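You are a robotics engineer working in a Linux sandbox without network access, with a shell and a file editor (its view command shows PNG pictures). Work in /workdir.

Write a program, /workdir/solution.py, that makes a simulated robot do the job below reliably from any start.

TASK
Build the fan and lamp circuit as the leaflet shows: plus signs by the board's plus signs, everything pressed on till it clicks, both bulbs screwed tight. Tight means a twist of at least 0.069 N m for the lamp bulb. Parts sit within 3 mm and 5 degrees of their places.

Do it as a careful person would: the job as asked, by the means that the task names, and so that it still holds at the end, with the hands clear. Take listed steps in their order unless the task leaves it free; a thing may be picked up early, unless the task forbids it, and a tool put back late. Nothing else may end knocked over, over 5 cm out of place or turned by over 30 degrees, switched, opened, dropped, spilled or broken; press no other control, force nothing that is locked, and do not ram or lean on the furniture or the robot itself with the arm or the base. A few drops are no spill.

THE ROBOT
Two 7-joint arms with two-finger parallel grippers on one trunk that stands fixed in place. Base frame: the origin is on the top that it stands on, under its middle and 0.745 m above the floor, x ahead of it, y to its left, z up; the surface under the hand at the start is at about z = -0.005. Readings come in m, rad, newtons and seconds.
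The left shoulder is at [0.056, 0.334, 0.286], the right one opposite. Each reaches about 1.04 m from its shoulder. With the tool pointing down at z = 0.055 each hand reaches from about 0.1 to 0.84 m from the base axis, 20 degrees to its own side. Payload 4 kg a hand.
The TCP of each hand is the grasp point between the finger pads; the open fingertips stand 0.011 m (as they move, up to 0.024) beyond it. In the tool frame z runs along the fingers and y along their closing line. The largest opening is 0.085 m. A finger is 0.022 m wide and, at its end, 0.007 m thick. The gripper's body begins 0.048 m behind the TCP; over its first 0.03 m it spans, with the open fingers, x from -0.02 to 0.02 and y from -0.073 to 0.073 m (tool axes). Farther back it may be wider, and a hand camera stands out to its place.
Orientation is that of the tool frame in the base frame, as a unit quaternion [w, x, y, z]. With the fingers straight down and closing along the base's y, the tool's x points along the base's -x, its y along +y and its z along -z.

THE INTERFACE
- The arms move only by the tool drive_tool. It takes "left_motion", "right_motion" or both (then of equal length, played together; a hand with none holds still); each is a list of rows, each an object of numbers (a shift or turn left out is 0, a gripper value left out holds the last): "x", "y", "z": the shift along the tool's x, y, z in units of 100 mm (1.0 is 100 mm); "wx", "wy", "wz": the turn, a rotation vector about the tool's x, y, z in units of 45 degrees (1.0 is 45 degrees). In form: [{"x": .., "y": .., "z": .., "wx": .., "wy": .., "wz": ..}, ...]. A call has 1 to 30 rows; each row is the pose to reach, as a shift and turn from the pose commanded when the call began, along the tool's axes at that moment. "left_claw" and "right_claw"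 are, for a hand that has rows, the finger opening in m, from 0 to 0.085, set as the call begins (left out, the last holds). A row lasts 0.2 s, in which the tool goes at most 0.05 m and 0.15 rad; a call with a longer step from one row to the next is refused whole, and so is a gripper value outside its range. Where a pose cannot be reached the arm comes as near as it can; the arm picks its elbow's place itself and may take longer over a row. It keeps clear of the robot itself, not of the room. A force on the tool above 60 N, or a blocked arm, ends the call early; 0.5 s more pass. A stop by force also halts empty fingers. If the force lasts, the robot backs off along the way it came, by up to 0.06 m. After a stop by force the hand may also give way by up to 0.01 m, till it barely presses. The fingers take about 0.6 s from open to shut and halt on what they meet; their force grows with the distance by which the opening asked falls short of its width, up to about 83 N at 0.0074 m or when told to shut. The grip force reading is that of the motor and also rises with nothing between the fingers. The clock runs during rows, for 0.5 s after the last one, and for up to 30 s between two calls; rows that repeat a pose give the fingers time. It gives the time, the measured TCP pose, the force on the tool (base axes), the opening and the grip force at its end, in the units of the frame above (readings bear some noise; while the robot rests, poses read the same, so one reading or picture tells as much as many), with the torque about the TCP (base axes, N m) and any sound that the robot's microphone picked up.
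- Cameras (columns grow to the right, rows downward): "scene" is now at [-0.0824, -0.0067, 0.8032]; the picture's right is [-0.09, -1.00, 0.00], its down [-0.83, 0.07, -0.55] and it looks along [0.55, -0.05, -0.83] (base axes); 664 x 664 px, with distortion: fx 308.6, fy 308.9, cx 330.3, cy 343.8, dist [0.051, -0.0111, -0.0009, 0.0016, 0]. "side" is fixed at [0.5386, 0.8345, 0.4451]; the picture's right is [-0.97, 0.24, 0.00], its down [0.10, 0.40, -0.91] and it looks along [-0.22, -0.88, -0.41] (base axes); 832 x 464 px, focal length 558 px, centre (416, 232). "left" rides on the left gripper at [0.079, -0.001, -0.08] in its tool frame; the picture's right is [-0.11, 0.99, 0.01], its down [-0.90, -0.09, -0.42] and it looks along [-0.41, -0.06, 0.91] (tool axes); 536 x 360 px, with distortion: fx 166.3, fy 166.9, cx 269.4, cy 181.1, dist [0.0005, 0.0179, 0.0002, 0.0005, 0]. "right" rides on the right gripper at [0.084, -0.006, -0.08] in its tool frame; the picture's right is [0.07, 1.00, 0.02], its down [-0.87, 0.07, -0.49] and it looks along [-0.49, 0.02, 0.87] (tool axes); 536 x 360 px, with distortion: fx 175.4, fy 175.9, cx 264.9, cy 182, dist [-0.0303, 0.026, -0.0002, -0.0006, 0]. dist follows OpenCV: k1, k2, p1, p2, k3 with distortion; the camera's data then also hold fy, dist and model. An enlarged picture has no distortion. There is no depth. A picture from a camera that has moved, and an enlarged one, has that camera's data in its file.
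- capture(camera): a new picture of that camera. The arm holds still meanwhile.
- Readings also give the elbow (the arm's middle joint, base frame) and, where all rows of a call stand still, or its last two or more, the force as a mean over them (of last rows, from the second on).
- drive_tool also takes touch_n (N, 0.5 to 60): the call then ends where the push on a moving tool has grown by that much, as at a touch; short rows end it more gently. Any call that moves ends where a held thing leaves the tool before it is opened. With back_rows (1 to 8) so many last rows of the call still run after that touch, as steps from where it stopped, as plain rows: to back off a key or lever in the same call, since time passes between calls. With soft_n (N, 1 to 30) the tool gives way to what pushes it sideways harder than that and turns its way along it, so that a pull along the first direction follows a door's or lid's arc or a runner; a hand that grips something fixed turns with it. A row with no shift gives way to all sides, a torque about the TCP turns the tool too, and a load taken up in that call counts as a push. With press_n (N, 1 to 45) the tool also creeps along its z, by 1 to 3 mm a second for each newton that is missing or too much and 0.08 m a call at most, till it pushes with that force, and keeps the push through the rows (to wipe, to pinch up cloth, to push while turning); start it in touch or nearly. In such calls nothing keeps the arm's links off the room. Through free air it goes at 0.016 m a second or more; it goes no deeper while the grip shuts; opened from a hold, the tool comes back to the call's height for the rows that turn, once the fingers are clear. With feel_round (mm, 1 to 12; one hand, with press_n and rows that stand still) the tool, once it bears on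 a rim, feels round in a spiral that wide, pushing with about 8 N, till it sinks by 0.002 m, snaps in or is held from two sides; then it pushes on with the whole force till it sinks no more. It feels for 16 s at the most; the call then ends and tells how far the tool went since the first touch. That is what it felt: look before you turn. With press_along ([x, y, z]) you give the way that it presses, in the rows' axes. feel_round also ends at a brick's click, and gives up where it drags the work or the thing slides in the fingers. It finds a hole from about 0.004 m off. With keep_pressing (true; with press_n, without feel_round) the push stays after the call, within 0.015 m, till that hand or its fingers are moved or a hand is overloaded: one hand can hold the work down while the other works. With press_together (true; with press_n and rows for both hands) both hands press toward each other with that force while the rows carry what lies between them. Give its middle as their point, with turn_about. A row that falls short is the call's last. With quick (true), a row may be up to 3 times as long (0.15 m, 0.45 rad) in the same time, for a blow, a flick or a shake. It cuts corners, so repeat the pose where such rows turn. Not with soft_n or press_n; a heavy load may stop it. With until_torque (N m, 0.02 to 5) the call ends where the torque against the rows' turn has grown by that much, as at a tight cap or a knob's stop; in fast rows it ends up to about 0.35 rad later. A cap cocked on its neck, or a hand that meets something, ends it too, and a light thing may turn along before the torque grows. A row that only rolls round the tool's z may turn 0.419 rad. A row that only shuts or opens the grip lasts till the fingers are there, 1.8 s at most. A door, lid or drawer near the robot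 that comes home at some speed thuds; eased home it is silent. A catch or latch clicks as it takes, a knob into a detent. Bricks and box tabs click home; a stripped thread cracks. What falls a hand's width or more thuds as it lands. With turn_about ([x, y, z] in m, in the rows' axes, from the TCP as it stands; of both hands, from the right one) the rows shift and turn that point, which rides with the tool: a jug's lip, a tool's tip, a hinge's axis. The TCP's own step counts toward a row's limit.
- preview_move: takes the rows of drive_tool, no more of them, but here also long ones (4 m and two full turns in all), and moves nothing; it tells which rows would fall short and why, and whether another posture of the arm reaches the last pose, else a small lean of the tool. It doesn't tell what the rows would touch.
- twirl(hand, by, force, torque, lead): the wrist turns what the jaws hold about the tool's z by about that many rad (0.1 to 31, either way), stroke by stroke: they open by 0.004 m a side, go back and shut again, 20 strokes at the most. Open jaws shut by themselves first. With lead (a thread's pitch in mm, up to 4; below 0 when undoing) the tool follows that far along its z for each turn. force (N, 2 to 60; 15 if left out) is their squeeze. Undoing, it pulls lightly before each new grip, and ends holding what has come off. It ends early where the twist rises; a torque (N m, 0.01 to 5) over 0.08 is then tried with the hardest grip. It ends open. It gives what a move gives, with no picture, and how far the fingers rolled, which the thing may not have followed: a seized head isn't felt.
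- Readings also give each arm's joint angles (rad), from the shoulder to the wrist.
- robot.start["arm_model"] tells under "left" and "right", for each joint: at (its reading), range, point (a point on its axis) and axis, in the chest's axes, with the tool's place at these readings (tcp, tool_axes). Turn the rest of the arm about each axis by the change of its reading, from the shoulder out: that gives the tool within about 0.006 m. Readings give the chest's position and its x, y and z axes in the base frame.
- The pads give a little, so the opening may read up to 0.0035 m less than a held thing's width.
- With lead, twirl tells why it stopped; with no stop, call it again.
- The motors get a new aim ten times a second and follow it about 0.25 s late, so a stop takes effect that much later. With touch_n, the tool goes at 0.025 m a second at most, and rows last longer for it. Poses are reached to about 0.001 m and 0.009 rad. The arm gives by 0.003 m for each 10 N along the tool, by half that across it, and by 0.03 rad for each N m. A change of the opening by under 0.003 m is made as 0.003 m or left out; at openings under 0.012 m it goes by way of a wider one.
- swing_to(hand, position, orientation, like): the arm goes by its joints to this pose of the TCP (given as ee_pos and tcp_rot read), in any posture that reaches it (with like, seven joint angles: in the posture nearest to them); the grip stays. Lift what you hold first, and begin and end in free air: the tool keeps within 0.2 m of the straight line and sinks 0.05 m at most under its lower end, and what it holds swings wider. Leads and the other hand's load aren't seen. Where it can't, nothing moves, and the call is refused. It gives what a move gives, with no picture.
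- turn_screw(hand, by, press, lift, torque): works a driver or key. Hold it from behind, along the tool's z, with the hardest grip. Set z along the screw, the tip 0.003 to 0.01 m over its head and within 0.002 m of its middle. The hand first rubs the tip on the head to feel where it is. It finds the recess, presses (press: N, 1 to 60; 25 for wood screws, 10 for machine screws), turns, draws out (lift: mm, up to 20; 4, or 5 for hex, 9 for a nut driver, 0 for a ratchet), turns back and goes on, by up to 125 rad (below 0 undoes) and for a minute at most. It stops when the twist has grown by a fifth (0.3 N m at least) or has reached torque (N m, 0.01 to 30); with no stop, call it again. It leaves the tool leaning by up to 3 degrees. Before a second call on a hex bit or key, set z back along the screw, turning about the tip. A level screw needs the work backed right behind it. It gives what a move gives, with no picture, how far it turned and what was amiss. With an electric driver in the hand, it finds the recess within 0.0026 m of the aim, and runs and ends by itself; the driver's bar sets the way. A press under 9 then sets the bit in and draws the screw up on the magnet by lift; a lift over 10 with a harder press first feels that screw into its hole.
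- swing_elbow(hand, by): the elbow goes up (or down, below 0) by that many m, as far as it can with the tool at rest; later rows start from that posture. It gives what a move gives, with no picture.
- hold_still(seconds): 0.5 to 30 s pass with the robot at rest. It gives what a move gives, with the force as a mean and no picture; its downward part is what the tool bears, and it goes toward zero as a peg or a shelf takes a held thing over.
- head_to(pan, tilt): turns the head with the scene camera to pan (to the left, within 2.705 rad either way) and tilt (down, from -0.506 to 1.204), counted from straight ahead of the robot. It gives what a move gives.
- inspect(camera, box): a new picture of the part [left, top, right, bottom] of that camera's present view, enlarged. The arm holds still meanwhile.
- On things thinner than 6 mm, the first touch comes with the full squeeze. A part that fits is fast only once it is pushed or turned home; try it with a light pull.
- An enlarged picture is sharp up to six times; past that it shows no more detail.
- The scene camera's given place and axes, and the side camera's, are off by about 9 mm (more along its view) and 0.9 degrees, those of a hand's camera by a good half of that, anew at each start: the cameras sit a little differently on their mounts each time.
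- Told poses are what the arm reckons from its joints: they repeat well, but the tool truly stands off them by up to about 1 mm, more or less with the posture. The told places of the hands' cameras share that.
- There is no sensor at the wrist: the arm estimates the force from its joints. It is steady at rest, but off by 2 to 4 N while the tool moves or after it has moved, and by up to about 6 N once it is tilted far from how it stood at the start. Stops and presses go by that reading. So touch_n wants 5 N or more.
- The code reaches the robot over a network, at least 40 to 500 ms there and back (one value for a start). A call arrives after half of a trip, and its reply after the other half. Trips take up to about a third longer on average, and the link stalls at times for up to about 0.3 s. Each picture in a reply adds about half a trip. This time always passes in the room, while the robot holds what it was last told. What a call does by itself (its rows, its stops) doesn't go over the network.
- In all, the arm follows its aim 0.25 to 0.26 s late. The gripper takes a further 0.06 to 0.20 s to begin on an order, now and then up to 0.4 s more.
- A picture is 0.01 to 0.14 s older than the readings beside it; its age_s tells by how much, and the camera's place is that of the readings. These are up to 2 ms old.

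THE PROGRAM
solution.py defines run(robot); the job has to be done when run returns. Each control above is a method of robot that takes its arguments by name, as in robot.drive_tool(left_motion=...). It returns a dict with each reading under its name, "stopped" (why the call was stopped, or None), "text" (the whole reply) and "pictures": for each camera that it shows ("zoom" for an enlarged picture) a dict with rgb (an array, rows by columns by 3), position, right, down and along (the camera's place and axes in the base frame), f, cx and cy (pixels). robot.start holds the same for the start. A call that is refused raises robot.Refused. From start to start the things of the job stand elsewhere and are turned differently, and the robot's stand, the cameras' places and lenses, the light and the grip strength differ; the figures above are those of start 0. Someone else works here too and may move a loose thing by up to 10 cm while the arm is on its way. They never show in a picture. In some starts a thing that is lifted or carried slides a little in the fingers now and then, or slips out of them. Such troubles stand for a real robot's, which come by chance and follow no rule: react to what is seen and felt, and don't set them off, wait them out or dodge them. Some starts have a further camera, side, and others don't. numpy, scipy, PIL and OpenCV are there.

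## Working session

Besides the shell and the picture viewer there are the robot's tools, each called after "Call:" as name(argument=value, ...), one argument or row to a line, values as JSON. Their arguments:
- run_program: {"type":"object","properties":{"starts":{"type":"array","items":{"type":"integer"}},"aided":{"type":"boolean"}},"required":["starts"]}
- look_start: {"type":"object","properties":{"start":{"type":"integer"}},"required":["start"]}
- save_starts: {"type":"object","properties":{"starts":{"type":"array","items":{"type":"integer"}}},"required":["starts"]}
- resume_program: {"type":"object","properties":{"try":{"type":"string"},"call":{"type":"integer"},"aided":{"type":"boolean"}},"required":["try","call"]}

Start 0 reads:
clock: 0.0
left_ee_pos: [0.462, 0.286, 0.3291]
left_tcp_rot: [0.0, 0.0, 1.0, 0.0]
left_wrist_force: [0.0, 0.0, 0.0]
left_wrist_torque: [0.0, 0.0, 0.0]
left_grip_width: 0.0853
left_gripper_force: 0.2
left_joint angles: [-0.71, 0.522, -1.326, 1.497, 0.506, 1.513, 2.531]
left_elbow: [0.2079, 0.4712, 0.6541]
right_ee_pos: [0.419, -0.1885, 0.333]
right_tcp_rot: [-0.001, 0.0, 1.0, 0.001]
right_wrist_force: [0.0, 0.0, 0.0]
right_wrist_torque: [0.0, 0.0, 0.0]
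right_grip_width: 0.0853
right_gripper_force: 0.1
right_joint angles: [-0.37, 0.325, -1.012, 1.546, 0.274, 1.424, 2.484]
right_elbow: [0.1769, -0.3849, 0.6861]
chest position: [0.0, 0.0, 0.2858]
chest axes: [[1.0, 0.0, 0.0], [0.0, 1.0, 0.0], [0.0, 0.0, 1.0]]
head pan, tilt: [-0.086, 0.983]
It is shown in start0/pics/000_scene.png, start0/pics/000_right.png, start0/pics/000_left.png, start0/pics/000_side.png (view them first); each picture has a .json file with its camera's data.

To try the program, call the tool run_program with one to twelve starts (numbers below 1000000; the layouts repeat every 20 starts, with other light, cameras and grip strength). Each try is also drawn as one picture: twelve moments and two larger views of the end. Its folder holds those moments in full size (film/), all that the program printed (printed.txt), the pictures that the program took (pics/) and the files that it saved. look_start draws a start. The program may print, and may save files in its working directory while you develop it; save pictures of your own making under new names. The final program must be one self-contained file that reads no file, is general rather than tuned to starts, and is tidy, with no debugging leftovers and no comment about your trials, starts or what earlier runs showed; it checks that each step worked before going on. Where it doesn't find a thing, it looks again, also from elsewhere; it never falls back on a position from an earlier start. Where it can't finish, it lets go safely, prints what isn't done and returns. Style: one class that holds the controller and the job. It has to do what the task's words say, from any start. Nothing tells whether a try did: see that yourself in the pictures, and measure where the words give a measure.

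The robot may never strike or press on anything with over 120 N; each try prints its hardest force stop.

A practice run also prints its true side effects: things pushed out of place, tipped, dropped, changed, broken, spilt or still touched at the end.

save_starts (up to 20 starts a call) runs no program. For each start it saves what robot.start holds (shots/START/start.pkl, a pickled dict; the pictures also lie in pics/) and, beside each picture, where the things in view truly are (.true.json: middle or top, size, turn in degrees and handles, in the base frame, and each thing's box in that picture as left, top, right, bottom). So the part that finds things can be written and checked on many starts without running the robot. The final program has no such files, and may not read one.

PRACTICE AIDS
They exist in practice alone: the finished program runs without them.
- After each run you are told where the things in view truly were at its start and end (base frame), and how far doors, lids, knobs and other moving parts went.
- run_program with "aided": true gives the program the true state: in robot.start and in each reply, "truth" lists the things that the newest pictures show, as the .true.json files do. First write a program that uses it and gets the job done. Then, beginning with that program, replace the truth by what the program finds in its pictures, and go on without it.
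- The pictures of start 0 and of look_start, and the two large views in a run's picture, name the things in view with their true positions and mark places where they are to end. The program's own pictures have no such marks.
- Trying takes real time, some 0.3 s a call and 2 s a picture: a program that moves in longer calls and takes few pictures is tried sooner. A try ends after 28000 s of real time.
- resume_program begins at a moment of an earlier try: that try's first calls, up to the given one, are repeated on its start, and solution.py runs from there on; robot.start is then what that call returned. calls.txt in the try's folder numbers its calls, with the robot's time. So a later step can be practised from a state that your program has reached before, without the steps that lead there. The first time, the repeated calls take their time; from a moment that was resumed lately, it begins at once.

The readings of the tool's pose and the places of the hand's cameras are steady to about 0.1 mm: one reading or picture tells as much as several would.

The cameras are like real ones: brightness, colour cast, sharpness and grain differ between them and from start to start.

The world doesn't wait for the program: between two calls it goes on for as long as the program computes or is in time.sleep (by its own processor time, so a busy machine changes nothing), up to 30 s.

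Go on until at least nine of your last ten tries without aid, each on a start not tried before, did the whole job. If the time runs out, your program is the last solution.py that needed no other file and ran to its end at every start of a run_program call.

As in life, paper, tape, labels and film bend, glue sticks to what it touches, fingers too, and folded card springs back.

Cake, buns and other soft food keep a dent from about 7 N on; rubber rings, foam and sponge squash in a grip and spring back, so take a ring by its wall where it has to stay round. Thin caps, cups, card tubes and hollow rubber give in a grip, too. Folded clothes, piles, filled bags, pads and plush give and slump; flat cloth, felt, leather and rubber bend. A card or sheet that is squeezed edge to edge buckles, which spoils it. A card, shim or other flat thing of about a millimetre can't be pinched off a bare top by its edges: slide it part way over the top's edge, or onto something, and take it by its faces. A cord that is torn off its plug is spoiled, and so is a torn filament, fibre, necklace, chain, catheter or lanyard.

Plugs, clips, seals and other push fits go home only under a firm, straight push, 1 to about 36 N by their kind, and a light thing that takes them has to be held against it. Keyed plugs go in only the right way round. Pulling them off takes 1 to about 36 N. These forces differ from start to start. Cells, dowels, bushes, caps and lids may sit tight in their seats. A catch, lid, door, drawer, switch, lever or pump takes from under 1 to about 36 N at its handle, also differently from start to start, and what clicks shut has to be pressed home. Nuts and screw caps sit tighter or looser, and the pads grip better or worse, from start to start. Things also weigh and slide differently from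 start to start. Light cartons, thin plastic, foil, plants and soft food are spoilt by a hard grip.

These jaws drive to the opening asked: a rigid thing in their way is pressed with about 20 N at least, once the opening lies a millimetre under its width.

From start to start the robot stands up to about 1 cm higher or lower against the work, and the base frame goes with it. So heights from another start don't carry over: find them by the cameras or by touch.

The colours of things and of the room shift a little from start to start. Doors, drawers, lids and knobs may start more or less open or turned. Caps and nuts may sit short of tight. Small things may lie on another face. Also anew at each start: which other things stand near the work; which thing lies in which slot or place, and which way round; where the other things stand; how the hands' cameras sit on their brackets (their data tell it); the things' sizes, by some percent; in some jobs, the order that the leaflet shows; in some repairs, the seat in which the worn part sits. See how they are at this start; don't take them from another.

```bash
cd /workdir; ls -laR . | head -50; cat start0/pics/*.json; nproc; free -g; python3 -c "import cv2, scipy, numpy; print(cv2.__version__, scipy.__version__, numpy.__version__)"; pip list 2>/dev/null
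```

```text
.:
total 16
drwxr-xr-x  4 agent agent 4096 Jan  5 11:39 .
drwxr-xr-x 22 root  root  4096 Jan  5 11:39 ..
drwxr-xr-x  2 agent agent 4096 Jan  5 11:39 pics
drwxr-xr-x  3 agent agent 4096 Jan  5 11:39 start0

./pics:
total 8
drwxr-xr-x 2 agent agent 4096 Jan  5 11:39 .
drwxr-xr-x 4 agent agent 4096 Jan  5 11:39 ..

./start0:
total 12
drwxr-xr-x 3 agent agent 4096 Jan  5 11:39 .
drwxr-xr-x 4 agent agent 4096 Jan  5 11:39 ..
drwxr-xr-x 2 agent agent 4096 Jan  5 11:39 pics

./start0/pics:
total 1524
drwxr-xr-x 2 agent agent   4096 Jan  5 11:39 .
drwxr-xr-x 3 agent agent   4096 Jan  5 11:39 ..
-rw-r--r-- 1 agent agent    277 Jan  1  1970 000_left.json
-rw-r--r-- 1 agent agent 282517 Jan  1  1970 000_left.png
-rw-r--r-- 1 agent agent    279 Jan  1  1970 000_right.json
-rw-r--r-- 1 agent agent 281255 Jan  1  1970 000_right.png
-rw-r--r-- 1 agent agent    279 Jan  1  1970 000_scene.json
-rw-r--r-- 1 agent agent 502285 Jan  1  1970 000_scene.png
-rw-r--r-- 1 agent agent    195 Jan  1  1970 000_side.json
-rw-r--r-- 1 agent agent 463656 Jan  1  1970 000_side.png
{"position": [0.3822, 0.2858, 0.4093], "right": [0.1081, 0.9941, -0.0133], "down": [0.9036, -0.0927, 0.4182], "along": [0.4144, -0.0574, -0.9083], "f": 166.3, "cx": 269.4, "cy": 181.1, "fy": 166.9, "dist": [0.0005, 0.0179, 0.0002, 0.0005, 0], "model": "radial", "age_s": 0.125}{"position": [0.3346, -0.1948, 0.4132], "right": [-0.0682, 0.9976, -0.0154], "down": [0.8673, 0.0669, 0.4933], "along": [0.4933, 0.0202, -0.8697], "f": 175.4, "cx": 264.9, "cy": 182.0, "fy": 175.9, "dist": [-0.0303, 0.026, -0.0002, -0.0006, 0], "model": "radial", "age_s": 0.127}{"position": [-0.0824, -0.0067, 0.8032], "right": [-0.0863, -0.9963, 0.0], "down": [-0.8288, 0.0718, -0.5549], "along": [0.5528, -0.0479, -0.8319], "f": 308.6, "cx":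 330.3, "cy": 343.8, "fy": 308.9, "dist": [0.051, -0.0111, -0.0009, 0.0016, 0], "model": "radial", "age_s": 0.101}{"position": [0.5386, 0.8345, 0.4451], "right": [-0.97, 0.243, 0.0], "down": [0.1003, 0.4004, -0.9108], "along": [-0.2214, -0.8835, -0.4128], "f": 558.0, "cx": 416.0, "cy": 232.0, "age_s": 0.095}2
               total        used        free      shared  buff/cache   available
Mem:               3           0           3           0           0           3
Swap:              0           0           0
4.12.0 1.16.1 2.3.5
```

View /workdir/start0/pics/000_scene.png

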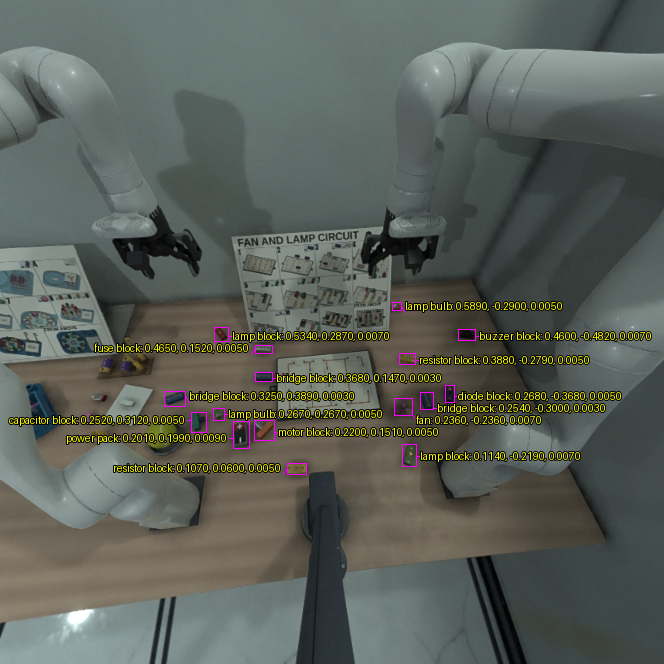

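View /workdir/start0/pics/000_right.png

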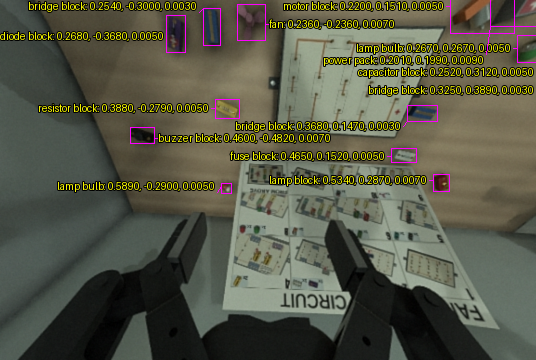

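View /workdir/start0/pics/000_left.png

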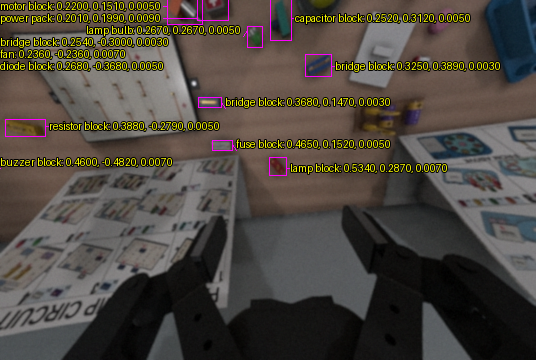

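View /workdir/start0/pics/000_side.png

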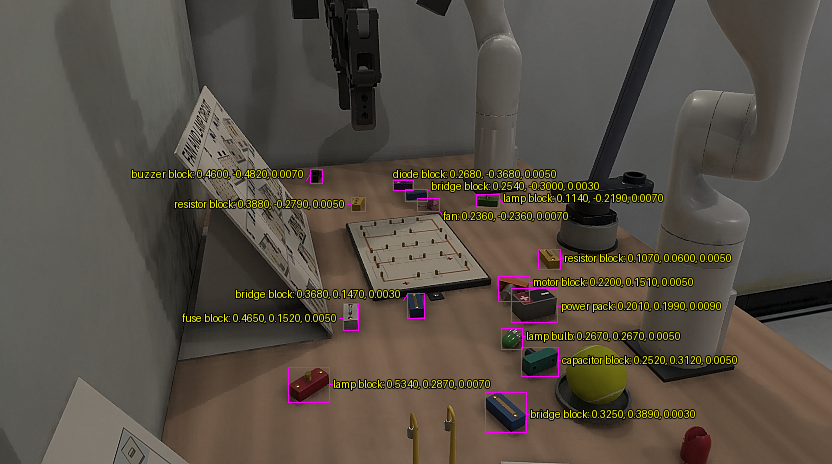

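Call:
save_starts(
  starts=[0,1,2,3,4,5,6,7,8,9,10,11,12,13,14,15,16,17,18,19],
)

```text
shots/0: start.pkl, pics/000_scene.true.json, pics/000_right.true.json, pics/000_left.true.json, pics/000_side.true.json
shots/1: start.pkl, pics/000_scene.true.json, pics/000_right.true.json, pics/000_left.true.json, pics/000_side.true.json
shots/2: start.pkl, pics/000_scene.true.json, pics/000_right.true.json, pics/000_left.true.json, pics/000_side.true.json
shots/3: start.pkl, pics/000_scene.true.json, pics/000_right.true.json, pics/000_left.true.json, pics/000_side.true.json
shots/4: start.pkl, pics/000_scene.true.json, pics/000_right.true.json, pics/000_left.true.json, pics/000_side.true.json
shots/5: start.pkl, pics/000_scene.true.json, pics/000_right.true.json, pics/000_left.true.json, pics/000_side.true.json
shots/6: start.pkl, pics/000_scene.true.json, pics/000_right.true.json, pics/000_left.true.json, pics/000_side.true.json
shots/7: start.pkl, pics/000_scene.true.json, pics/000_right.true.json, pics/000_left.true.json, pics/000_side.true.json
shots/8: start.pkl, pics/000_scene.true.json, pics/000_right.true.json, pics/000_left.true.json, pics/000_side.true.json
shots/9: start.pkl, pics/000_scene.true.json, pics/000_right.true.json, pics/000_left.true.json, pics/000_side.true.json
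shots/10: start.pkl, pics/000_scene.true.json, pics/000_right.true.json, pics/000_left.true.json, pics/000_side.true.json
shots/11: start.pkl, pics/000_scene.true.json, pics/000_right.true.json, pics/000_left.true.json, pics/000_side.true.json
shots/12: start.pkl, pics/000_scene.true.json, pics/000_right.true.json, pics/000_left.true.json, pics/000_side.true.json
shots/13: start.pkl, pics/000_scene.true.json, pics/000_right.true.json, pics/000_left.true.json, pics/000_side.true.json
shots/14: start.pkl, pics/000_scene.true.json, pics/000_right.true.json, pics/000_left.true.json, pics/000_side.true.json
shots/15: start.pkl, pics/000_scene.true.json, pics/000_right.true.json, pics/000_left.true.json, pics/000_side.true.json
shots/16: start.pkl, pics/000_scene.true.json, pics/000_right.true.json, pics/000_left.true.json, pics/000_side.true.json
shots/17: start.pkl, pics/000_scene.true.json, pics/000_right.true.json, pics/000_left.true.json, pics/000_side.true.json
shots/18: start.pkl, pics/000_scene.true.json, pics/000_right.true.json, pics/000_left.true.json, pics/000_side.true.json
shots/19: start.pkl, pics/000_scene.true.json, pics/000_right.true.json, pics/000_left.true.json, pics/000_side.true.json
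```

```bash
cd /workdir; cat > solution.py <<'EOF'
import pickle
def run(robot):
    print({k:(v if k!='pictures' else None) for k,v in robot.start.items()})
    for box in ([225,220,400,395],[228,228,320,320],[305,222,397,314],[235,270,327,362],[305,265,397,357],[270,325,390,445]):
        r=robot.inspect(camera='scene',box=box)
        print(r['text'])
        print({k:(v if k!='rgb' else v.shape) for k,v in r['pictures']['zoom'].items()})
EOF
```

```text
(no output)
```

Call:
run_program(
  starts=[0],
  aided=true,
)

```text
start 0: the program ran to its end; ended at 3 s after 6 calls; force stops 0; side effects: none; picture: runs/002_start0/film.png
truly, at the start (base frame, m): bridge block middle [0.368, 0.147, 0.003], turned 83.0 degrees; bridge block middle [0.254, -0.3, 0.003], turned -177.0 degrees; bridge block middle [0.325, 0.389, 0.003], turned 108.0 degrees; fuse block middle [0.465, 0.152, 0.005], turned 81.0 degrees; diode block middle [0.268, -0.368, 0.005], turned -16.0 degrees; resistor block middle [0.107, 0.06, 0.005], turned 176.0 degrees; resistor block middle [0.388, -0.279, 0.005], turned 159.0 degrees; capacitor block middle [0.252, 0.312, 0.005], turned -75.0 degrees; buzzer block middle [0.46, -0.482, 0.007], turned 164.0 degrees; lamp block middle [0.534, 0.287, 0.007], turned 124.0 degrees; lamp block middle [0.114, -0.219, 0.007], turned 63.0 degrees; motor block middle [0.22, 0.151, 0.005], turned 46.0 degrees; lamp bulb middle [0.589, -0.29, 0.005], turned -57.0 degrees; lamp bulb middle [0.267, 0.267, 0.005], turned 99.0 degrees; fan middle [0.236, -0.236, 0.007], turned -131.0 degrees; power pack middle [0.201, 0.199, 0.009], turned -83.0 degrees
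truly, at the end (base frame, m): bridge block middle [0.368, 0.147, 0.003], turned 83.0 degrees; bridge block middle [0.254, -0.3, 0.003], turned -177.0 degrees; bridge block middle [0.325, 0.389, 0.003], turned 108.0 degrees; fuse block middle [0.465, 0.152, 0.005], turned 81.0 degrees; diode block middle [0.268, -0.368, 0.005], turned -16.0 degrees; resistor block middle [0.107, 0.06, 0.005], turned 176.0 degrees; resistor block middle [0.388, -0.279, 0.005], turned 159.0 degrees; capacitor block middle [0.252, 0.312, 0.005], turned -75.0 degrees; buzzer block middle [0.46, -0.482, 0.007], turned 164.0 degrees; lamp block middle [0.534, 0.287, 0.007], turned 124.0 degrees; lamp block middle [0.114, -0.219, 0.007], turned 63.0 degrees; motor block middle [0.22, 0.151, 0.005], turned 46.0 degrees; lamp bulb middle [0.589, -0.29, 0.005], turned -57.0 degrees; lamp bulb middle [0.267, 0.267, 0.005], turned 99.0 degrees; fan middle [0.236, -0.236, 0.007], turned -131.0 degrees; power pack middle [0.201, 0.199, 0.009], turned -83.0 degrees
.05433, 3.05433], [0.03491, 2.53073], [-3.05433, 3.05433], [-2.04204, 2.04204], [-3.05433, 3.05433]], 'point': [[0.06, -0.33, -0.1283], [0.0581, -0.335, 0.0], [0.1182, -0.3652, 0.1995], [0.1771, -0.3845, 0.4006], [0.3368, -0.2534, 0.372], [0.4196, -0.1892, 0.3566], [0.4193, -0.1887, 0.1891]], 'axis': [[0.0, 0.0, 1.0], [0.3623, 0.9321, 0.0], [-0.2969, 0.1154, -0.9479], [-0.5568, 0.7855, 0.2701], [-0.7829, -0.6049, 0.1455], [-0.6112, 0.7915, 0.0022], [0.0011, -0.0019, 1.0]], 'slides': [False, False, False, False, False, False, False], 'tcp': [0.4191, -0.1885, 0.0471], 'tool_axes': [[-1.0, -0.0003, 0.0011], [-0.0003, 1.0, 0.0019], [-0.0011, 0.0019, -1.0]]}}}
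3.81 times; it has an f, cx and cy of its own
{'position': array([-0.0824, -0.0067,  0.8032]), 'right': array([-0.0863, -0.9963,  0.    ]), 'down': array([-0.8288,  0.0718, -0.5549]), 'along': array([ 0.5528, -0.0479, -0.8319]), 'f': 1176.2, 'cx': 399.3, 'cy': 468.1, 'age_s': 0.103, 'rgb': (664, 664, 3)}
7.25 times; it has an f, cx and cy of its own
{'position': array([-0.0824, -0.0067,  0.8032]), 'right': array([-0.0863, -0.9963,  0.    ]), 'down': array([-0.8288,  0.0718, -0.5549]), 'along': array([ 0.5528, -0.0479, -0.8319]), 'f': 2237.6, 'cx': 738.5, 'cy': 833.8, 'age_s': 0.109, 'rgb': (664, 664, 3)}
7.24 times; it has an f, cx and cy of its own
{'position': array([-0.0824, -0.0067,  0.8032]), 'right': array([-0.0863, -0.9963,  0.    ]), 'down': array([-0.8288,  0.0718, -0.5549]), 'along': array([ 0.5528, -0.0479, -0.8319]), 'f': 2233.7, 'cx': 183.2, 'cy': 875.9, 'age_s': 0.117, 'rgb': (664, 664, 3)}
7.24 times; it has an f, cx and cy of its own
{'position': array([-0.0824, -0.0067,  0.8032]), 'right': array([-0.0863, -0.9963,  0.    ]), 'down': array([-0.8288,  0.0718, -0.5549]), 'along': array([ 0.5528, -0.0479, -0.8319]), 'f': 2235.7, 'cx': 688.0, 'cy': 532.0, 'age_s': 0.116, 'rgb': (664, 664, 3)}
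7.23 times; it has an f, cx and cy of its own
{'position': array([-0.0824, -0.0067,  0.8032]), 'right': array([-0.0863, -0.9963,  0.    ]), 'down': array([-0.8288,  0.0718, -0.5549]), 'along': array([ 0.5528, -0.0479, -0.8319]), 'f': 2231.8, 'cx': 183.1, 'cy': 567.7, 'age_s': 0.105, 'rgb': (664, 664, 3)}
5.54 times; it has an f, cx and cy of its own
{'position': array([-0.0824, -0.0067,  0.8032]), 'right': array([-0.0863, -0.9963,  0.    ]), 'down': array([-0.8288,  0.0718, -0.5549]), 'along': array([ 0.5528, -0.0479, -0.8319]), 'f': 1711.1, 'cx': 333.9, 'cy': 104.8, 'age_s': 0.097, 'rgb': (664, 664, 3)}
```

```bash
cd /workdir; ls -R runs | head -50; cat runs/002_start0/printed.txt | head -c 9000; echo; cat shots/0/pics/000_scene.true.json
```

```text
runs:
002_start0

runs/002_start0:
calls.txt
film
film.png
pics
printed.txt
solution.py

runs/002_start0/film:
00_0s.png
01_0s.png
02_0s.png
03_0s.png
04_0s.png
05_0s.png
06_3s.png
07_3s.png
08_3s.png
09_3s.png
10_3s.png
11_3s.png

runs/002_start0/pics:
000_left.json
000_left.png
000_right.json
000_right.png
000_scene.json
000_scene.png
000_side.json
000_side.png
001_zoom.json
001_zoom.png
002_zoom.json
002_zoom.png
003_zoom.json
003_zoom.png
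004_zoom.json
004_zoom.png
005_zoom.json
005_zoom.png
006_zoom.json
006_zoom.png
{'stopped': None, 'text': 'clock: 0.0\nleft_ee_pos: [0.462, 0.286, 0.3291]\nleft_tcp_rot: [0.0, 0.0, 1.0, 0.0]\nleft_wrist_force: [0.0, 0.0, 0.0]\nleft_wrist_torque: [0.0, 0.0, 0.0]\nleft_grip_width: 0.0853\nleft_gripper_force: 0.2\nleft_joint angles: [-0.71, 0.522, -1.326, 1.497, 0.506, 1.513, 2.531]\nleft_elbow: [0.2079, 0.4712, 0.6541]\nright_ee_pos: [0.419, -0.1885, 0.333]\nright_tcp_rot: [-0.001, 0.0, 1.0, 0.001]\nright_wrist_force: [0.0, 0.0, 0.0]\nright_wrist_torque: [0.0, 0.0, 0.0]\nright_grip_width: 0.0853\nright_gripper_force: 0.1\nright_joint angles: [-0.37, 0.325, -1.012, 1.546, 0.274, 1.424, 2.484]\nright_elbow: [0.1769, -0.3849, 0.6861]\nchest position: [0.0, 0.0, 0.2858]\nchest axes: [[1.0, 0.0, 0.0], [0.0, 1.0, 0.0], [0.0, 0.0, 1.0]]\nhead pan, tilt: [-0.086, 0.983]', 'clock': 0.0, 'left_ee_pos': [0.462, 0.286, 0.3291], 'left_tcp_rot': [0.0, 0.0, 1.0, 0.0], 'left_wrist_force': [0.0, 0.0, 0.0], 'left_wrist_torque': [0.0, 0.0, 0.0], 'left_grip_width': 0.0853, 'left_gripper_force': 0.2, 'left_joint angles': [-0.71, 0.522, -1.326, 1.497, 0.506, 1.513, 2.531], 'left_elbow': [0.2079, 0.4712, 0.6541], 'right_ee_pos': [0.419, -0.1885, 0.333], 'right_tcp_rot': [-0.001, 0.0, 1.0, 0.001], 'right_wrist_force': [0.0, 0.0, 0.0], 'right_wrist_torque': [0.0, 0.0, 0.0], 'right_grip_width': 0.0853, 'right_gripper_force': 0.1, 'right_joint angles': [-0.37, 0.325, -1.012, 1.546, 0.274, 1.424, 2.484], 'right_elbow': [0.1769, -0.3849, 0.6861], 'chest position': [0.0, 0.0, 0.2858], 'chest axes': [[1.0, 0.0, 0.0], [0.0, 1.0, 0.0], [0.0, 0.0, 1.0]], 'head pan, tilt': [-0.086, 0.983], 'truth': [{'name': 'bridge block', 'centre': [0.368, 0.147, 0.003], 'size': [0.045, 0.021, 0.015], 'yaw': 83.0, 'tilt':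 0, 'foot_top_z': [-0.005, 0.01]}, {'name': 'bridge block', 'centre': [0.254, -0.3, 0.003], 'size': [0.045, 0.021, 0.015], 'yaw': -177.0, 'tilt': 0, 'foot_top_z': [-0.005, 0.01]}, {'name': 'bridge block', 'centre': [0.325, 0.389, 0.003], 'size': [0.045, 0.021, 0.015], 'yaw': 108.0, 'tilt': 0, 'foot_top_z': [-0.005, 0.01]}, {'name': 'fuse block', 'centre': [0.465, 0.152, 0.005], 'size': [0.045, 0.021, 0.02], 'yaw': 81.0, 'tilt': 0, 'foot_top_z': [-0.005, 0.015]}, {'name': 'diode block', 'centre': [0.268, -0.368, 0.005], 'size': [0.045, 0.021, 0.021], 'yaw': -16.0, 'tilt': 0, 'foot_top_z': [-0.005, 0.016]}, {'name': 'resistor block', 'centre': [0.107, 0.06, 0.005], 'size': [0.021, 0.045, 0.021], 'yaw': 176.0, 'tilt': 0, 'foot_top_z': [-0.005, 0.016]}, {'name': 'resistor block', 'centre': [0.388, -0.279, 0.005], 'size': [0.021, 0.045, 0.021], 'yaw': 159.0, 'tilt': 0, 'foot_top_z': [-0.005, 0.016]}, {'name': 'capacitor block', 'centre': [0.252, 0.312, 0.005], 'size': [0.021, 0.045, 0.03], 'yaw': -75.0, 'tilt': 90, 'foot_top_z': [-0.005, 0.016]}, {'name': 'buzzer block', 'centre': [0.46, -0.482, 0.007], 'size': [0.021, 0.045, 0.024], 'yaw': 164.0, 'tilt': 0, 'foot_top_z': [-0.005, 0.02]}, {'name': 'lamp block', 'centre': [0.534, 0.287, 0.007], 'size': [0.021, 0.045, 0.024], 'yaw': 124.0, 'tilt': 0, 'foot_top_z': [-0.005, 0.019]}, {'name': 'lamp block', 'centre': [0.114, -0.219, 0.007], 'size': [0.021, 0.045, 0.024], 'yaw': 63.0, 'tilt': 0, 'foot_top_z': [-0.005, 0.019]}, {'name': 'motor block', 'centre': [0.22, 0.151, 0.005], 'size': [0.021, 0.045, 0.049], 'yaw': 46.0, 'tilt': 90, 'foot_top_z': [-0.005, 0.016]}, {'name': 'lamp bulb', 'centre': [0.589, -0.29, 0.005], 'size': [0.021, 0.021, 0.028], 'yaw': -57.0, 'tilt': 99, 'foot_top_z': [-0.011, 0.02]}, {'name': 'lamp bulb', 'centre':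 [0.267, 0.267, 0.005], 'size': [0.021, 0.021, 0.028], 'yaw': 99.0, 'tilt': 97, 'foot_top_z': [-0.01, 0.019]}, {'name': 'fan', 'centre': [0.236, -0.236, 0.007], 'size': [0.045, 0.05, 0.024], 'yaw': -131.0, 'tilt': 0, 'foot_top_z': [-0.005, 0.019]}, {'name': 'power pack', 'centre': [0.201, 0.199, 0.009], 'size': [0.032, 0.056, 0.028], 'yaw': -83.0, 'tilt': 0, 'foot_top_z': [-0.005, 0.023]}], 'pictures': None, 'arm_model': {'left': {'at': [-0.71, 0.52203, -1.32575, 1.49714, 0.50597, 1.51372, 2.53003], 'range': [[-3.05433, 3.05433], [-2.19911, 2.19911], [-3.05433, 3.05433], [0.03491, 2.53073], [-3.05433, 3.05433], [-2.04204, 2.04204], [-3.05433, 3.05433]], 'point': [[0.06, 0.33, -0.1283], [0.0565, 0.3341, 0.0], [0.1319, 0.4073, 0.1824], [0.2084, 0.471, 0.3679], [0.3757, 0.3469, 0.3591], [0.4622, 0.286, 0.3531], [0.4622, 0.2859, 0.1856]], 'axis': [[0.0, 0.0, -1.0], [-0.6518, 0.7584, 0.0], [0.3781, 0.325, 0.8668], [0.4796, 0.7322, -0.4837], [0.8175, -0.5731, -0.0569], [0.574, 0.8188, 0.0002], [0.0002, 0.0001, -1.0]], 'slides': [False, False, False, False, False, False, False], 'tcp': [0.4622, 0.2859, 0.0436], 'tool_axes': [[-1.0, -0.0002, -0.0002], [-0.0002, 1.0, 0.0001], [0.0002, 0.0001, -1.0]]}, 'right': {'at': [-0.37071, 0.32428, -1.01177, 1.54601, 0.27419, 1.42454, 2.4843], 'range': [[-3.05433, 3.05433], [-2.19911, 2.19911], [-3.05433, 3.05433], [0.03491, 2.53073], [-3.05433, 3.05433], [-2.04204, 2.04204], [-3.05433, 3.05433]], 'point': [[0.06, -0.33, -0.1283], [0.0581, -0.335, 0.0], [0.1182, -0.3652, 0.1995], [0.1771, -0.3845, 0.4006], [0.3368, -0.2534, 0.372], [0.4196, -0.1892, 0.3566], [0.4193, -0.1887, 0.1891]], 'axis': [[0.0, 0.0, 1.0], [0.3623, 0.9321, 0.0], [-0.2969, 0.1154, -0.9479], [-0.5568, 0.7855, 0.2701], [-0.7829, -0.6049, 0.1455], [-0.6112, 0.7915, 0.0022],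 [0.0011, -0.0019, 1.0]], 'slides': [False, False, False, False, False, False, False], 'tcp': [0.4191, -0.1885, 0.0471], 'tool_axes': [[-1.0, -0.0003, 0.0011], [-0.0003, 1.0, 0.0019], [-0.0011, 0.0019, -1.0]]}}}
3.81 times; it has an f, cx and cy of its own
{'position': array([-0.0824, -0.0067,  0.8032]), 'right': array([-0.0863, -0.9963,  0.    ]), 'down': array([-0.8288,  0.0718, -0.5549]), 'along': array([ 0.5528, -0.0479, -0.8319]), 'f': 1176.2, 'cx': 399.3, 'cy': 468.1, 'age_s': 0.103, 'rgb': (664, 664, 3)}
7.25 times; it has an f, cx and cy of its own
{'position': array([-0.0824, -0.0067,  0.8032]), 'right': array([-0.0863, -0.9963,  0.    ]), 'down': array([-0.8288,  0.0718, -0.5549]), 'along': array([ 0.5528, -0.0479, -0.8319]), 'f': 2237.6, 'cx': 738.5, 'cy': 833.8, 'age_s': 0.109, 'rgb': (664, 664, 3)}
7.24 times; it has an f, cx and cy of its own
{'position': array([-0.0824, -0.0067,  0.8032]), 'right': array([-0.0863, -0.9963,  0.    ]), 'down': array([-0.8288,  0.0718, -0.5549]), 'along': array([ 0.5528, -0.0479, -0.8319]), 'f': 2233.7, 'cx': 183.2, 'cy': 875.9, 'age_s': 0.117, 'rgb': (664, 664, 3)}
7.24 times; it has an f, cx and cy of its own
{'position': array([-0.0824, -0.0067,  0.8032]), 'right': array([-0.0863, -0.9963,  0.    ]), 'down': array([-0.8288,  0.0718, -0.5549]), 'along': array([ 0.5528, -0.0479, -0.8319]), 'f': 2235.7, 'cx': 688.0, 'cy': 532.0, 'age_s': 0.116, 'rgb': (664, 664, 3)}
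7.23 times; it has an f, cx and cy of its own
{'position': array([-0.0824, -0.0067,  0.8032]), 'right': array([-0.0863, -0.9963,  0.    ]), 'down': array([-0.8288,  0.0718, -0.5549]), 'along': array([ 0.5528, -0.0479, -0.8319]), 'f': 2231.8, 'cx': 183.1, 'cy': 567.7, 'age_s': 0.105, 'rgb': (664, 664, 3)}
5.54 times; it has an f, cx and cy of its own
{'position': array([-0.0824, -0.0067,  0.8032]), 'right': array([-0.0863, -0.9963,  0.    ]), 'down': array([-0.8288,  0.0718, -0.5549]), 'along': array([ 0.5528, -0.0479, -0.8319]), 'f': 1711.1, 'cx': 333.9, 'cy': 104.8, 'age_s': 0.097, 'rgb': (664, 664, 3)}

{"time_s": 0.0, "things": [{"name": "bridge block", "centre": [0.368, 0.147, 0.003], "size": [0.045, 0.021, 0.015], "yaw": 83.0, "tilt": 0, "foot_top_z": [-0.005, 0.01], "box": [255, 372, 272, 381]}, {"name": "bridge block", "centre": [0.254, -0.3, 0.003], "size": [0.045, 0.021, 0.015], "yaw": -177.0, "tilt": 0, "foot_top_z": [-0.005, 0.01], "box": [420, 392, 433, 409]}, {"name": "bridge block", "centre": [0.325, 0.389, 0.003], "size": [0.045, 0.021, 0.015], "yaw": 108.0, "tilt": 0, "foot_top_z": [-0.005, 0.01], "box": [164, 391, 185, 406]}, {"name": "fuse block", "centre": [0.465, 0.152, 0.005], "size": [0.045, 0.021, 0.02], "yaw": 81.0, "tilt": 0, "foot_top_z": [-0.005, 0.015], "box": [255, 345, 272, 353]}, {"name": "diode block", "centre": [0.268, -0.368, 0.005], "size": [0.045, 0.021, 0.021], "yaw": -16.0, "tilt": 0, "foot_top_z": [-0.005, 0.016], "box": [445, 385, 454, 402]}, {"name": "resistor block", "centre": [0.107, 0.06, 0.005], "size": [0.021, 0.045, 0.021], "yaw": 176.0, "tilt": 0, "foot_top_z": [-0.005, 0.016], "box": [287, 463, 306, 474]}, {"name": "resistor block", "centre": [0.388, -0.279, 0.005], "size": [0.021, 0.045, 0.021], "yaw": 159.0, "tilt": 0, "foot_top_z":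 [-0.005, 0.016], "box": [399, 353, 415, 364]}, {"name": "capacitor block", "centre": [0.252, 0.312, 0.005], "size": [0.021, 0.045, 0.03], "yaw": -75.0, "tilt": 90, "foot_top_z": [-0.005, 0.016], "box": [191, 412, 206, 432]}, {"name": "buzzer block", "centre": [0.46, -0.482, 0.007], "size": [0.021, 0.045, 0.024], "yaw": 164.0, "tilt": 0, "foot_top_z": [-0.005, 0.02], "box": [458, 329, 475, 340]}, {"name": "lamp block", "centre": [0.534, 0.287, 0.007], "size": [0.021, 0.045, 0.024], "yaw": 124.0, "tilt": 0, "foot_top_z": [-0.005, 0.019], "box": [214, 327, 228, 341]}, {"name": "lamp block", "centre": [0.114, -0.219, 0.007], "size": [0.021, 0.045, 0.024], "yaw": 63.0, "tilt": 0, "foot_top_z": [-0.005, 0.019], "box": [402, 444, 416, 466]}, {"name": "motor block", "centre": [0.22, 0.151, 0.005], "size": [0.021, 0.045, 0.049], "yaw": 46.0, "tilt": 90, "foot_top_z": [-0.005, 0.016], "box": [254, 420, 274, 440]}, {"name": "lamp bulb", "centre": [0.589, -0.29, 0.005], "size": [0.021, 0.021, 0.028], "yaw": -57.0, "tilt": 99, "foot_top_z": [-0.011, 0.02], "box": [392, 302, 401, 310]}, {"name": "lamp bulb", "centre": [0.267, 0.267, 0.005], "size": [0.021, 0.021, 0.028], "yaw": 99.0, "tilt": 97, "foot_top_z": [-0.01, 0.019], "box": [213, 408, 224, 420]}, {"name": "fan", "centre": [0.236, -0.236, 0.007], "size": [0.045, 0.05, 0.024], "yaw": -131.0, "tilt": 0, "foot_top_z": [-0.005, 0.019], "box": [394, 398, 412, 415]}, {"name": "power pack", "centre": [0.201, 0.199, 0.009], "size": [0.032, 0.056, 0.028], "yaw": -83.0, "tilt": 0, "foot_top_z": [-0.005, 0.023], "box": [233, 421, 249, 448]}]}
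```

View /workdir/runs/002_start0/film.png

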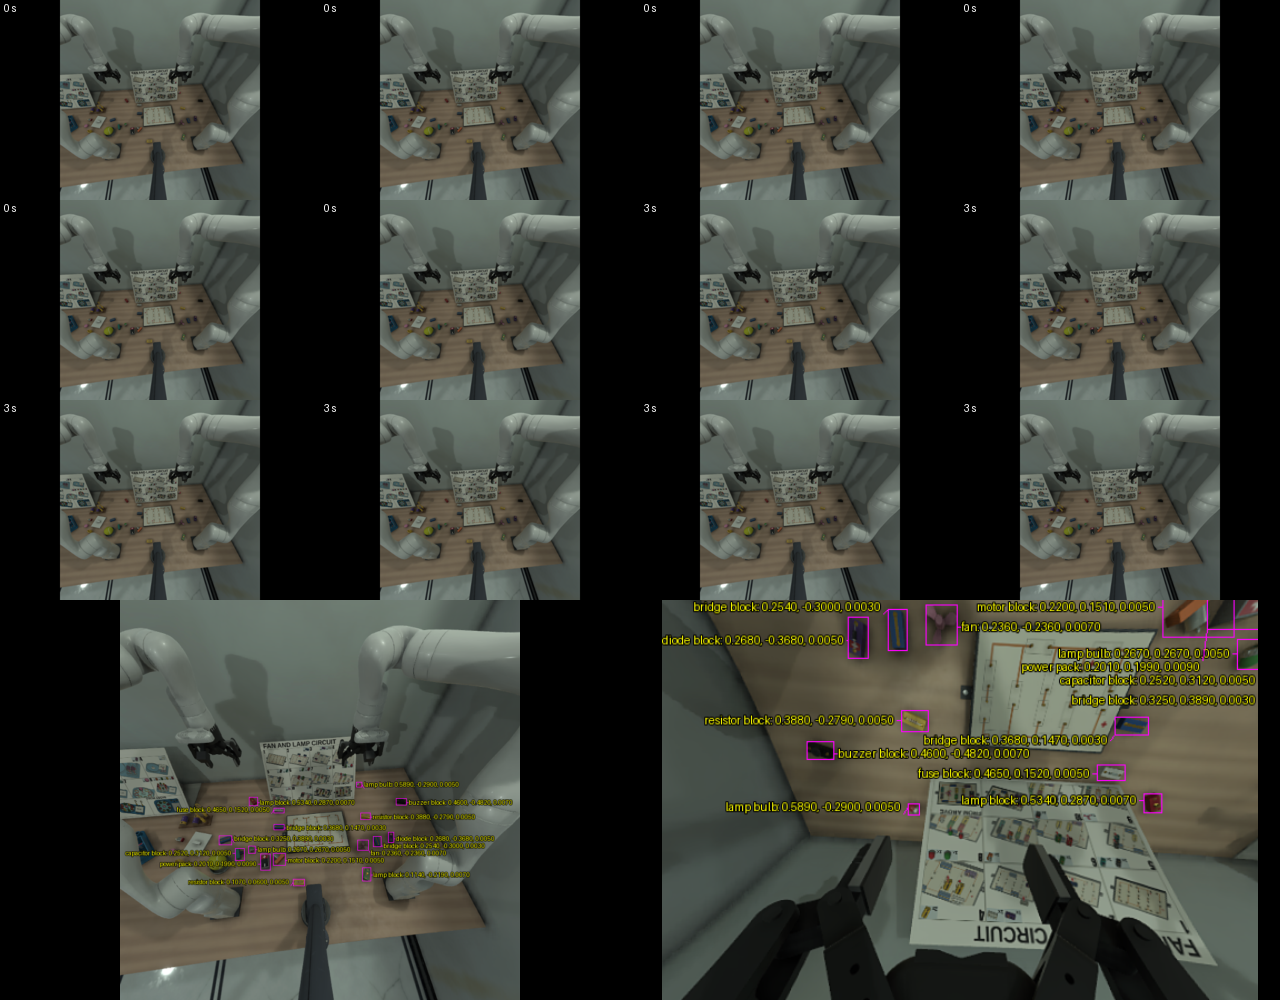

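View /workdir/runs/002_start0/pics/001_zoom.png

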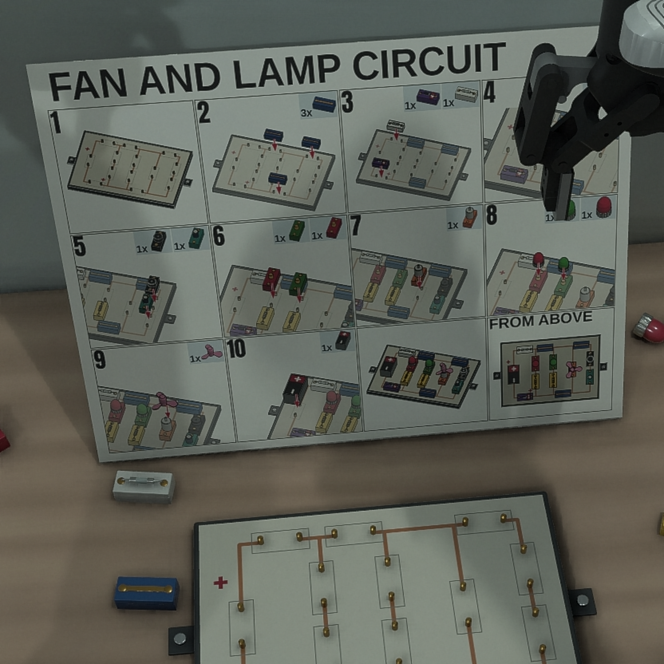

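```bash
cd /workdir; mkdir -p tmp; cat > mont.py <<'EOF'
#!/usr/bin/env python3
import sys, cv2, numpy as np
def mont(imgs, cols, scale=1.0, labels=None):
    ims=[cv2.resize(i,None,fx=scale,fy=scale,interpolation=cv2.INTER_AREA if scale<1 else cv2.INTER_CUBIC) if scale!=1 else i.copy() for i in imgs]
    h=max(i.shape[0] for i in ims); w=max(i.shape[1] for i in ims)
    rows=(len(ims)+cols-1)//cols
    out=np.zeros((rows*h,cols*w,3),np.uint8)
    for k,i in enumerate(ims):
        if i.ndim==2: i=cv2.cvtColor(i,cv2.COLOR_GRAY2BGR)
        i=np.ascontiguousarray(i)
        if labels: cv2.putText(i,str(labels[k]),(3,13),0,0.45,(0,255,255),1)
        out[k//cols*h:k//cols*h+i.shape[0],k%cols*w:k%cols*w+i.shape[1]]=i
    return out
if __name__=='__main__':
    out,cols,scale=sys.argv[1],int(sys.argv[2]),float(sys.argv[3])
    fs=sys.argv[4:]
    cv2.imwrite(out,mont([cv2.imread(f) for f in fs],cols,scale,['/'.join(f.split('/')[-3::2])[-28:-4] for f in fs]))
EOF
python3 mont.py tmp/a.png 2 1 runs/002_start0/pics/00[2-5]_zoom.png
```

```text
(no output)
```

View /workdir/tmp/a.png

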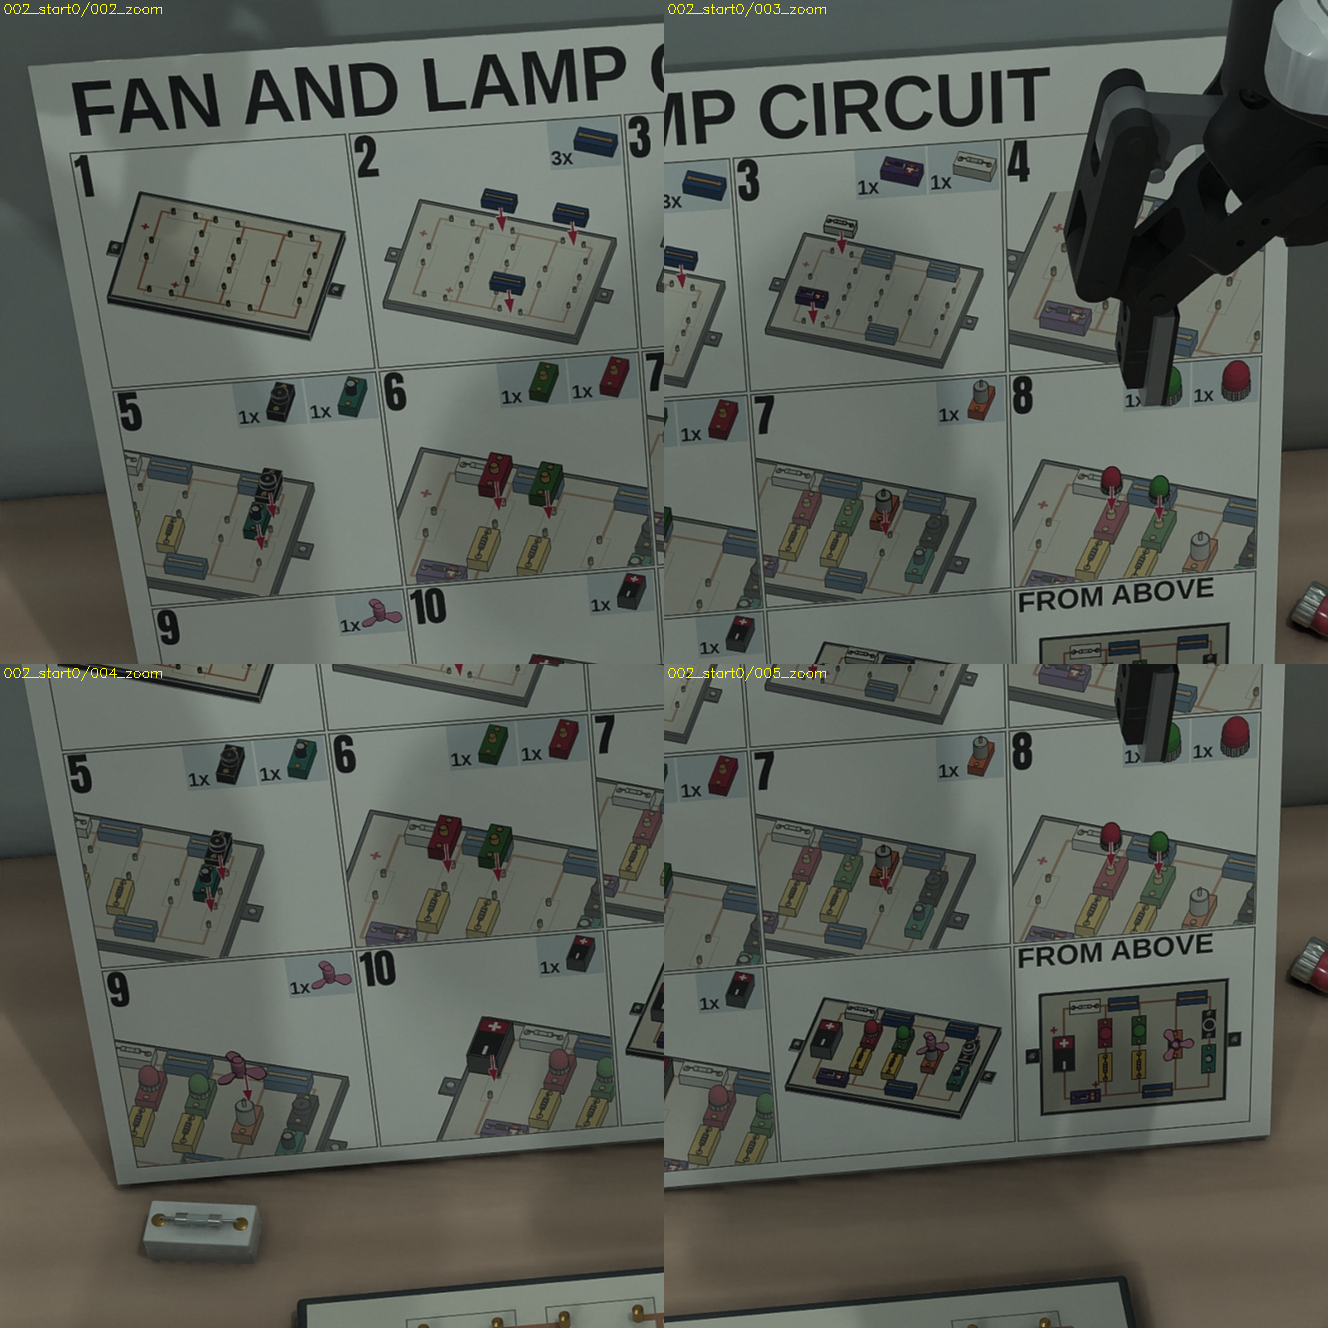

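View /workdir/runs/002_start0/pics/006_zoom.png

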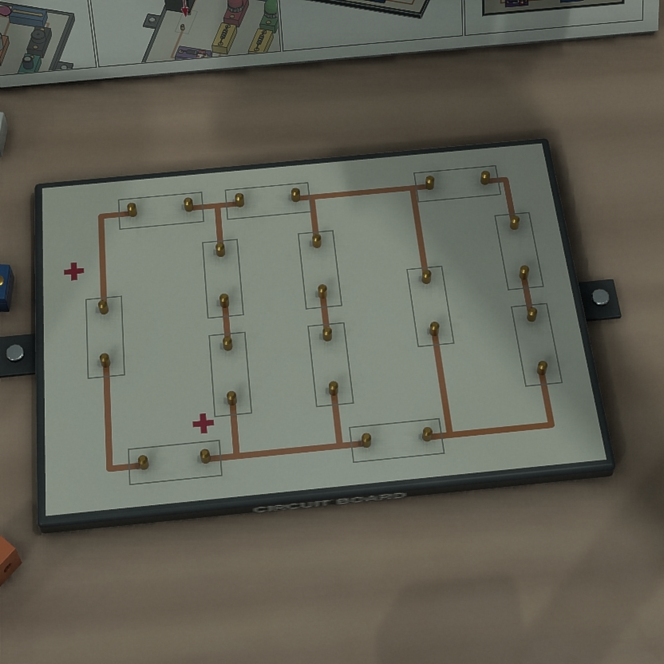

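```bash
cd /workdir; python3 - <<'EOF'
import json,glob,pickle
for s in range(20):
    T={}
    for f in glob.glob(f'shots/{s}/pics/*.true.json'):
        for t in json.load(open(f))['things']:
            T[(t['name'],tuple(t['centre']))]=t
    st=pickle.load(open(f'shots/{s}/start.pkl','rb'))
    print(s,len(T),list(st['pictures']),st['left_ee_pos'],st['right_ee_pos'],st['head pan, tilt'])
    print('   ','; '.join(f"{t['name'].replace(' block','').replace('lamp bulb','bulb')[:5]} {t['centre'][0]:.2f},{t['centre'][1]:.2f}"+(f" T{t['tilt']}" if t['tilt'] else '') for k,t in sorted(T.items())))
EOF
```

```text
0 16 ['scene', 'right', 'left', 'side'] [0.462, 0.286, 0.3291] [0.419, -0.1885, 0.333] [-0.086, 0.983]
    bridg 0.25,-0.30; bridg 0.33,0.39; bridg 0.37,0.15; buzze 0.46,-0.48; capac 0.25,0.31 T90; diode 0.27,-0.37; fan 0.24,-0.24; fuse 0.47,0.15; lamp 0.11,-0.22; lamp 0.53,0.29; bulb 0.27,0.27 T97; bulb 0.59,-0.29 T99; motor 0.22,0.15 T90; power 0.20,0.20; resis 0.11,0.06; resis 0.39,-0.28Traceback (most recent call last):
  File "<stdin>", line 8, in <module>
KeyError: 'head pan, tilt'
```

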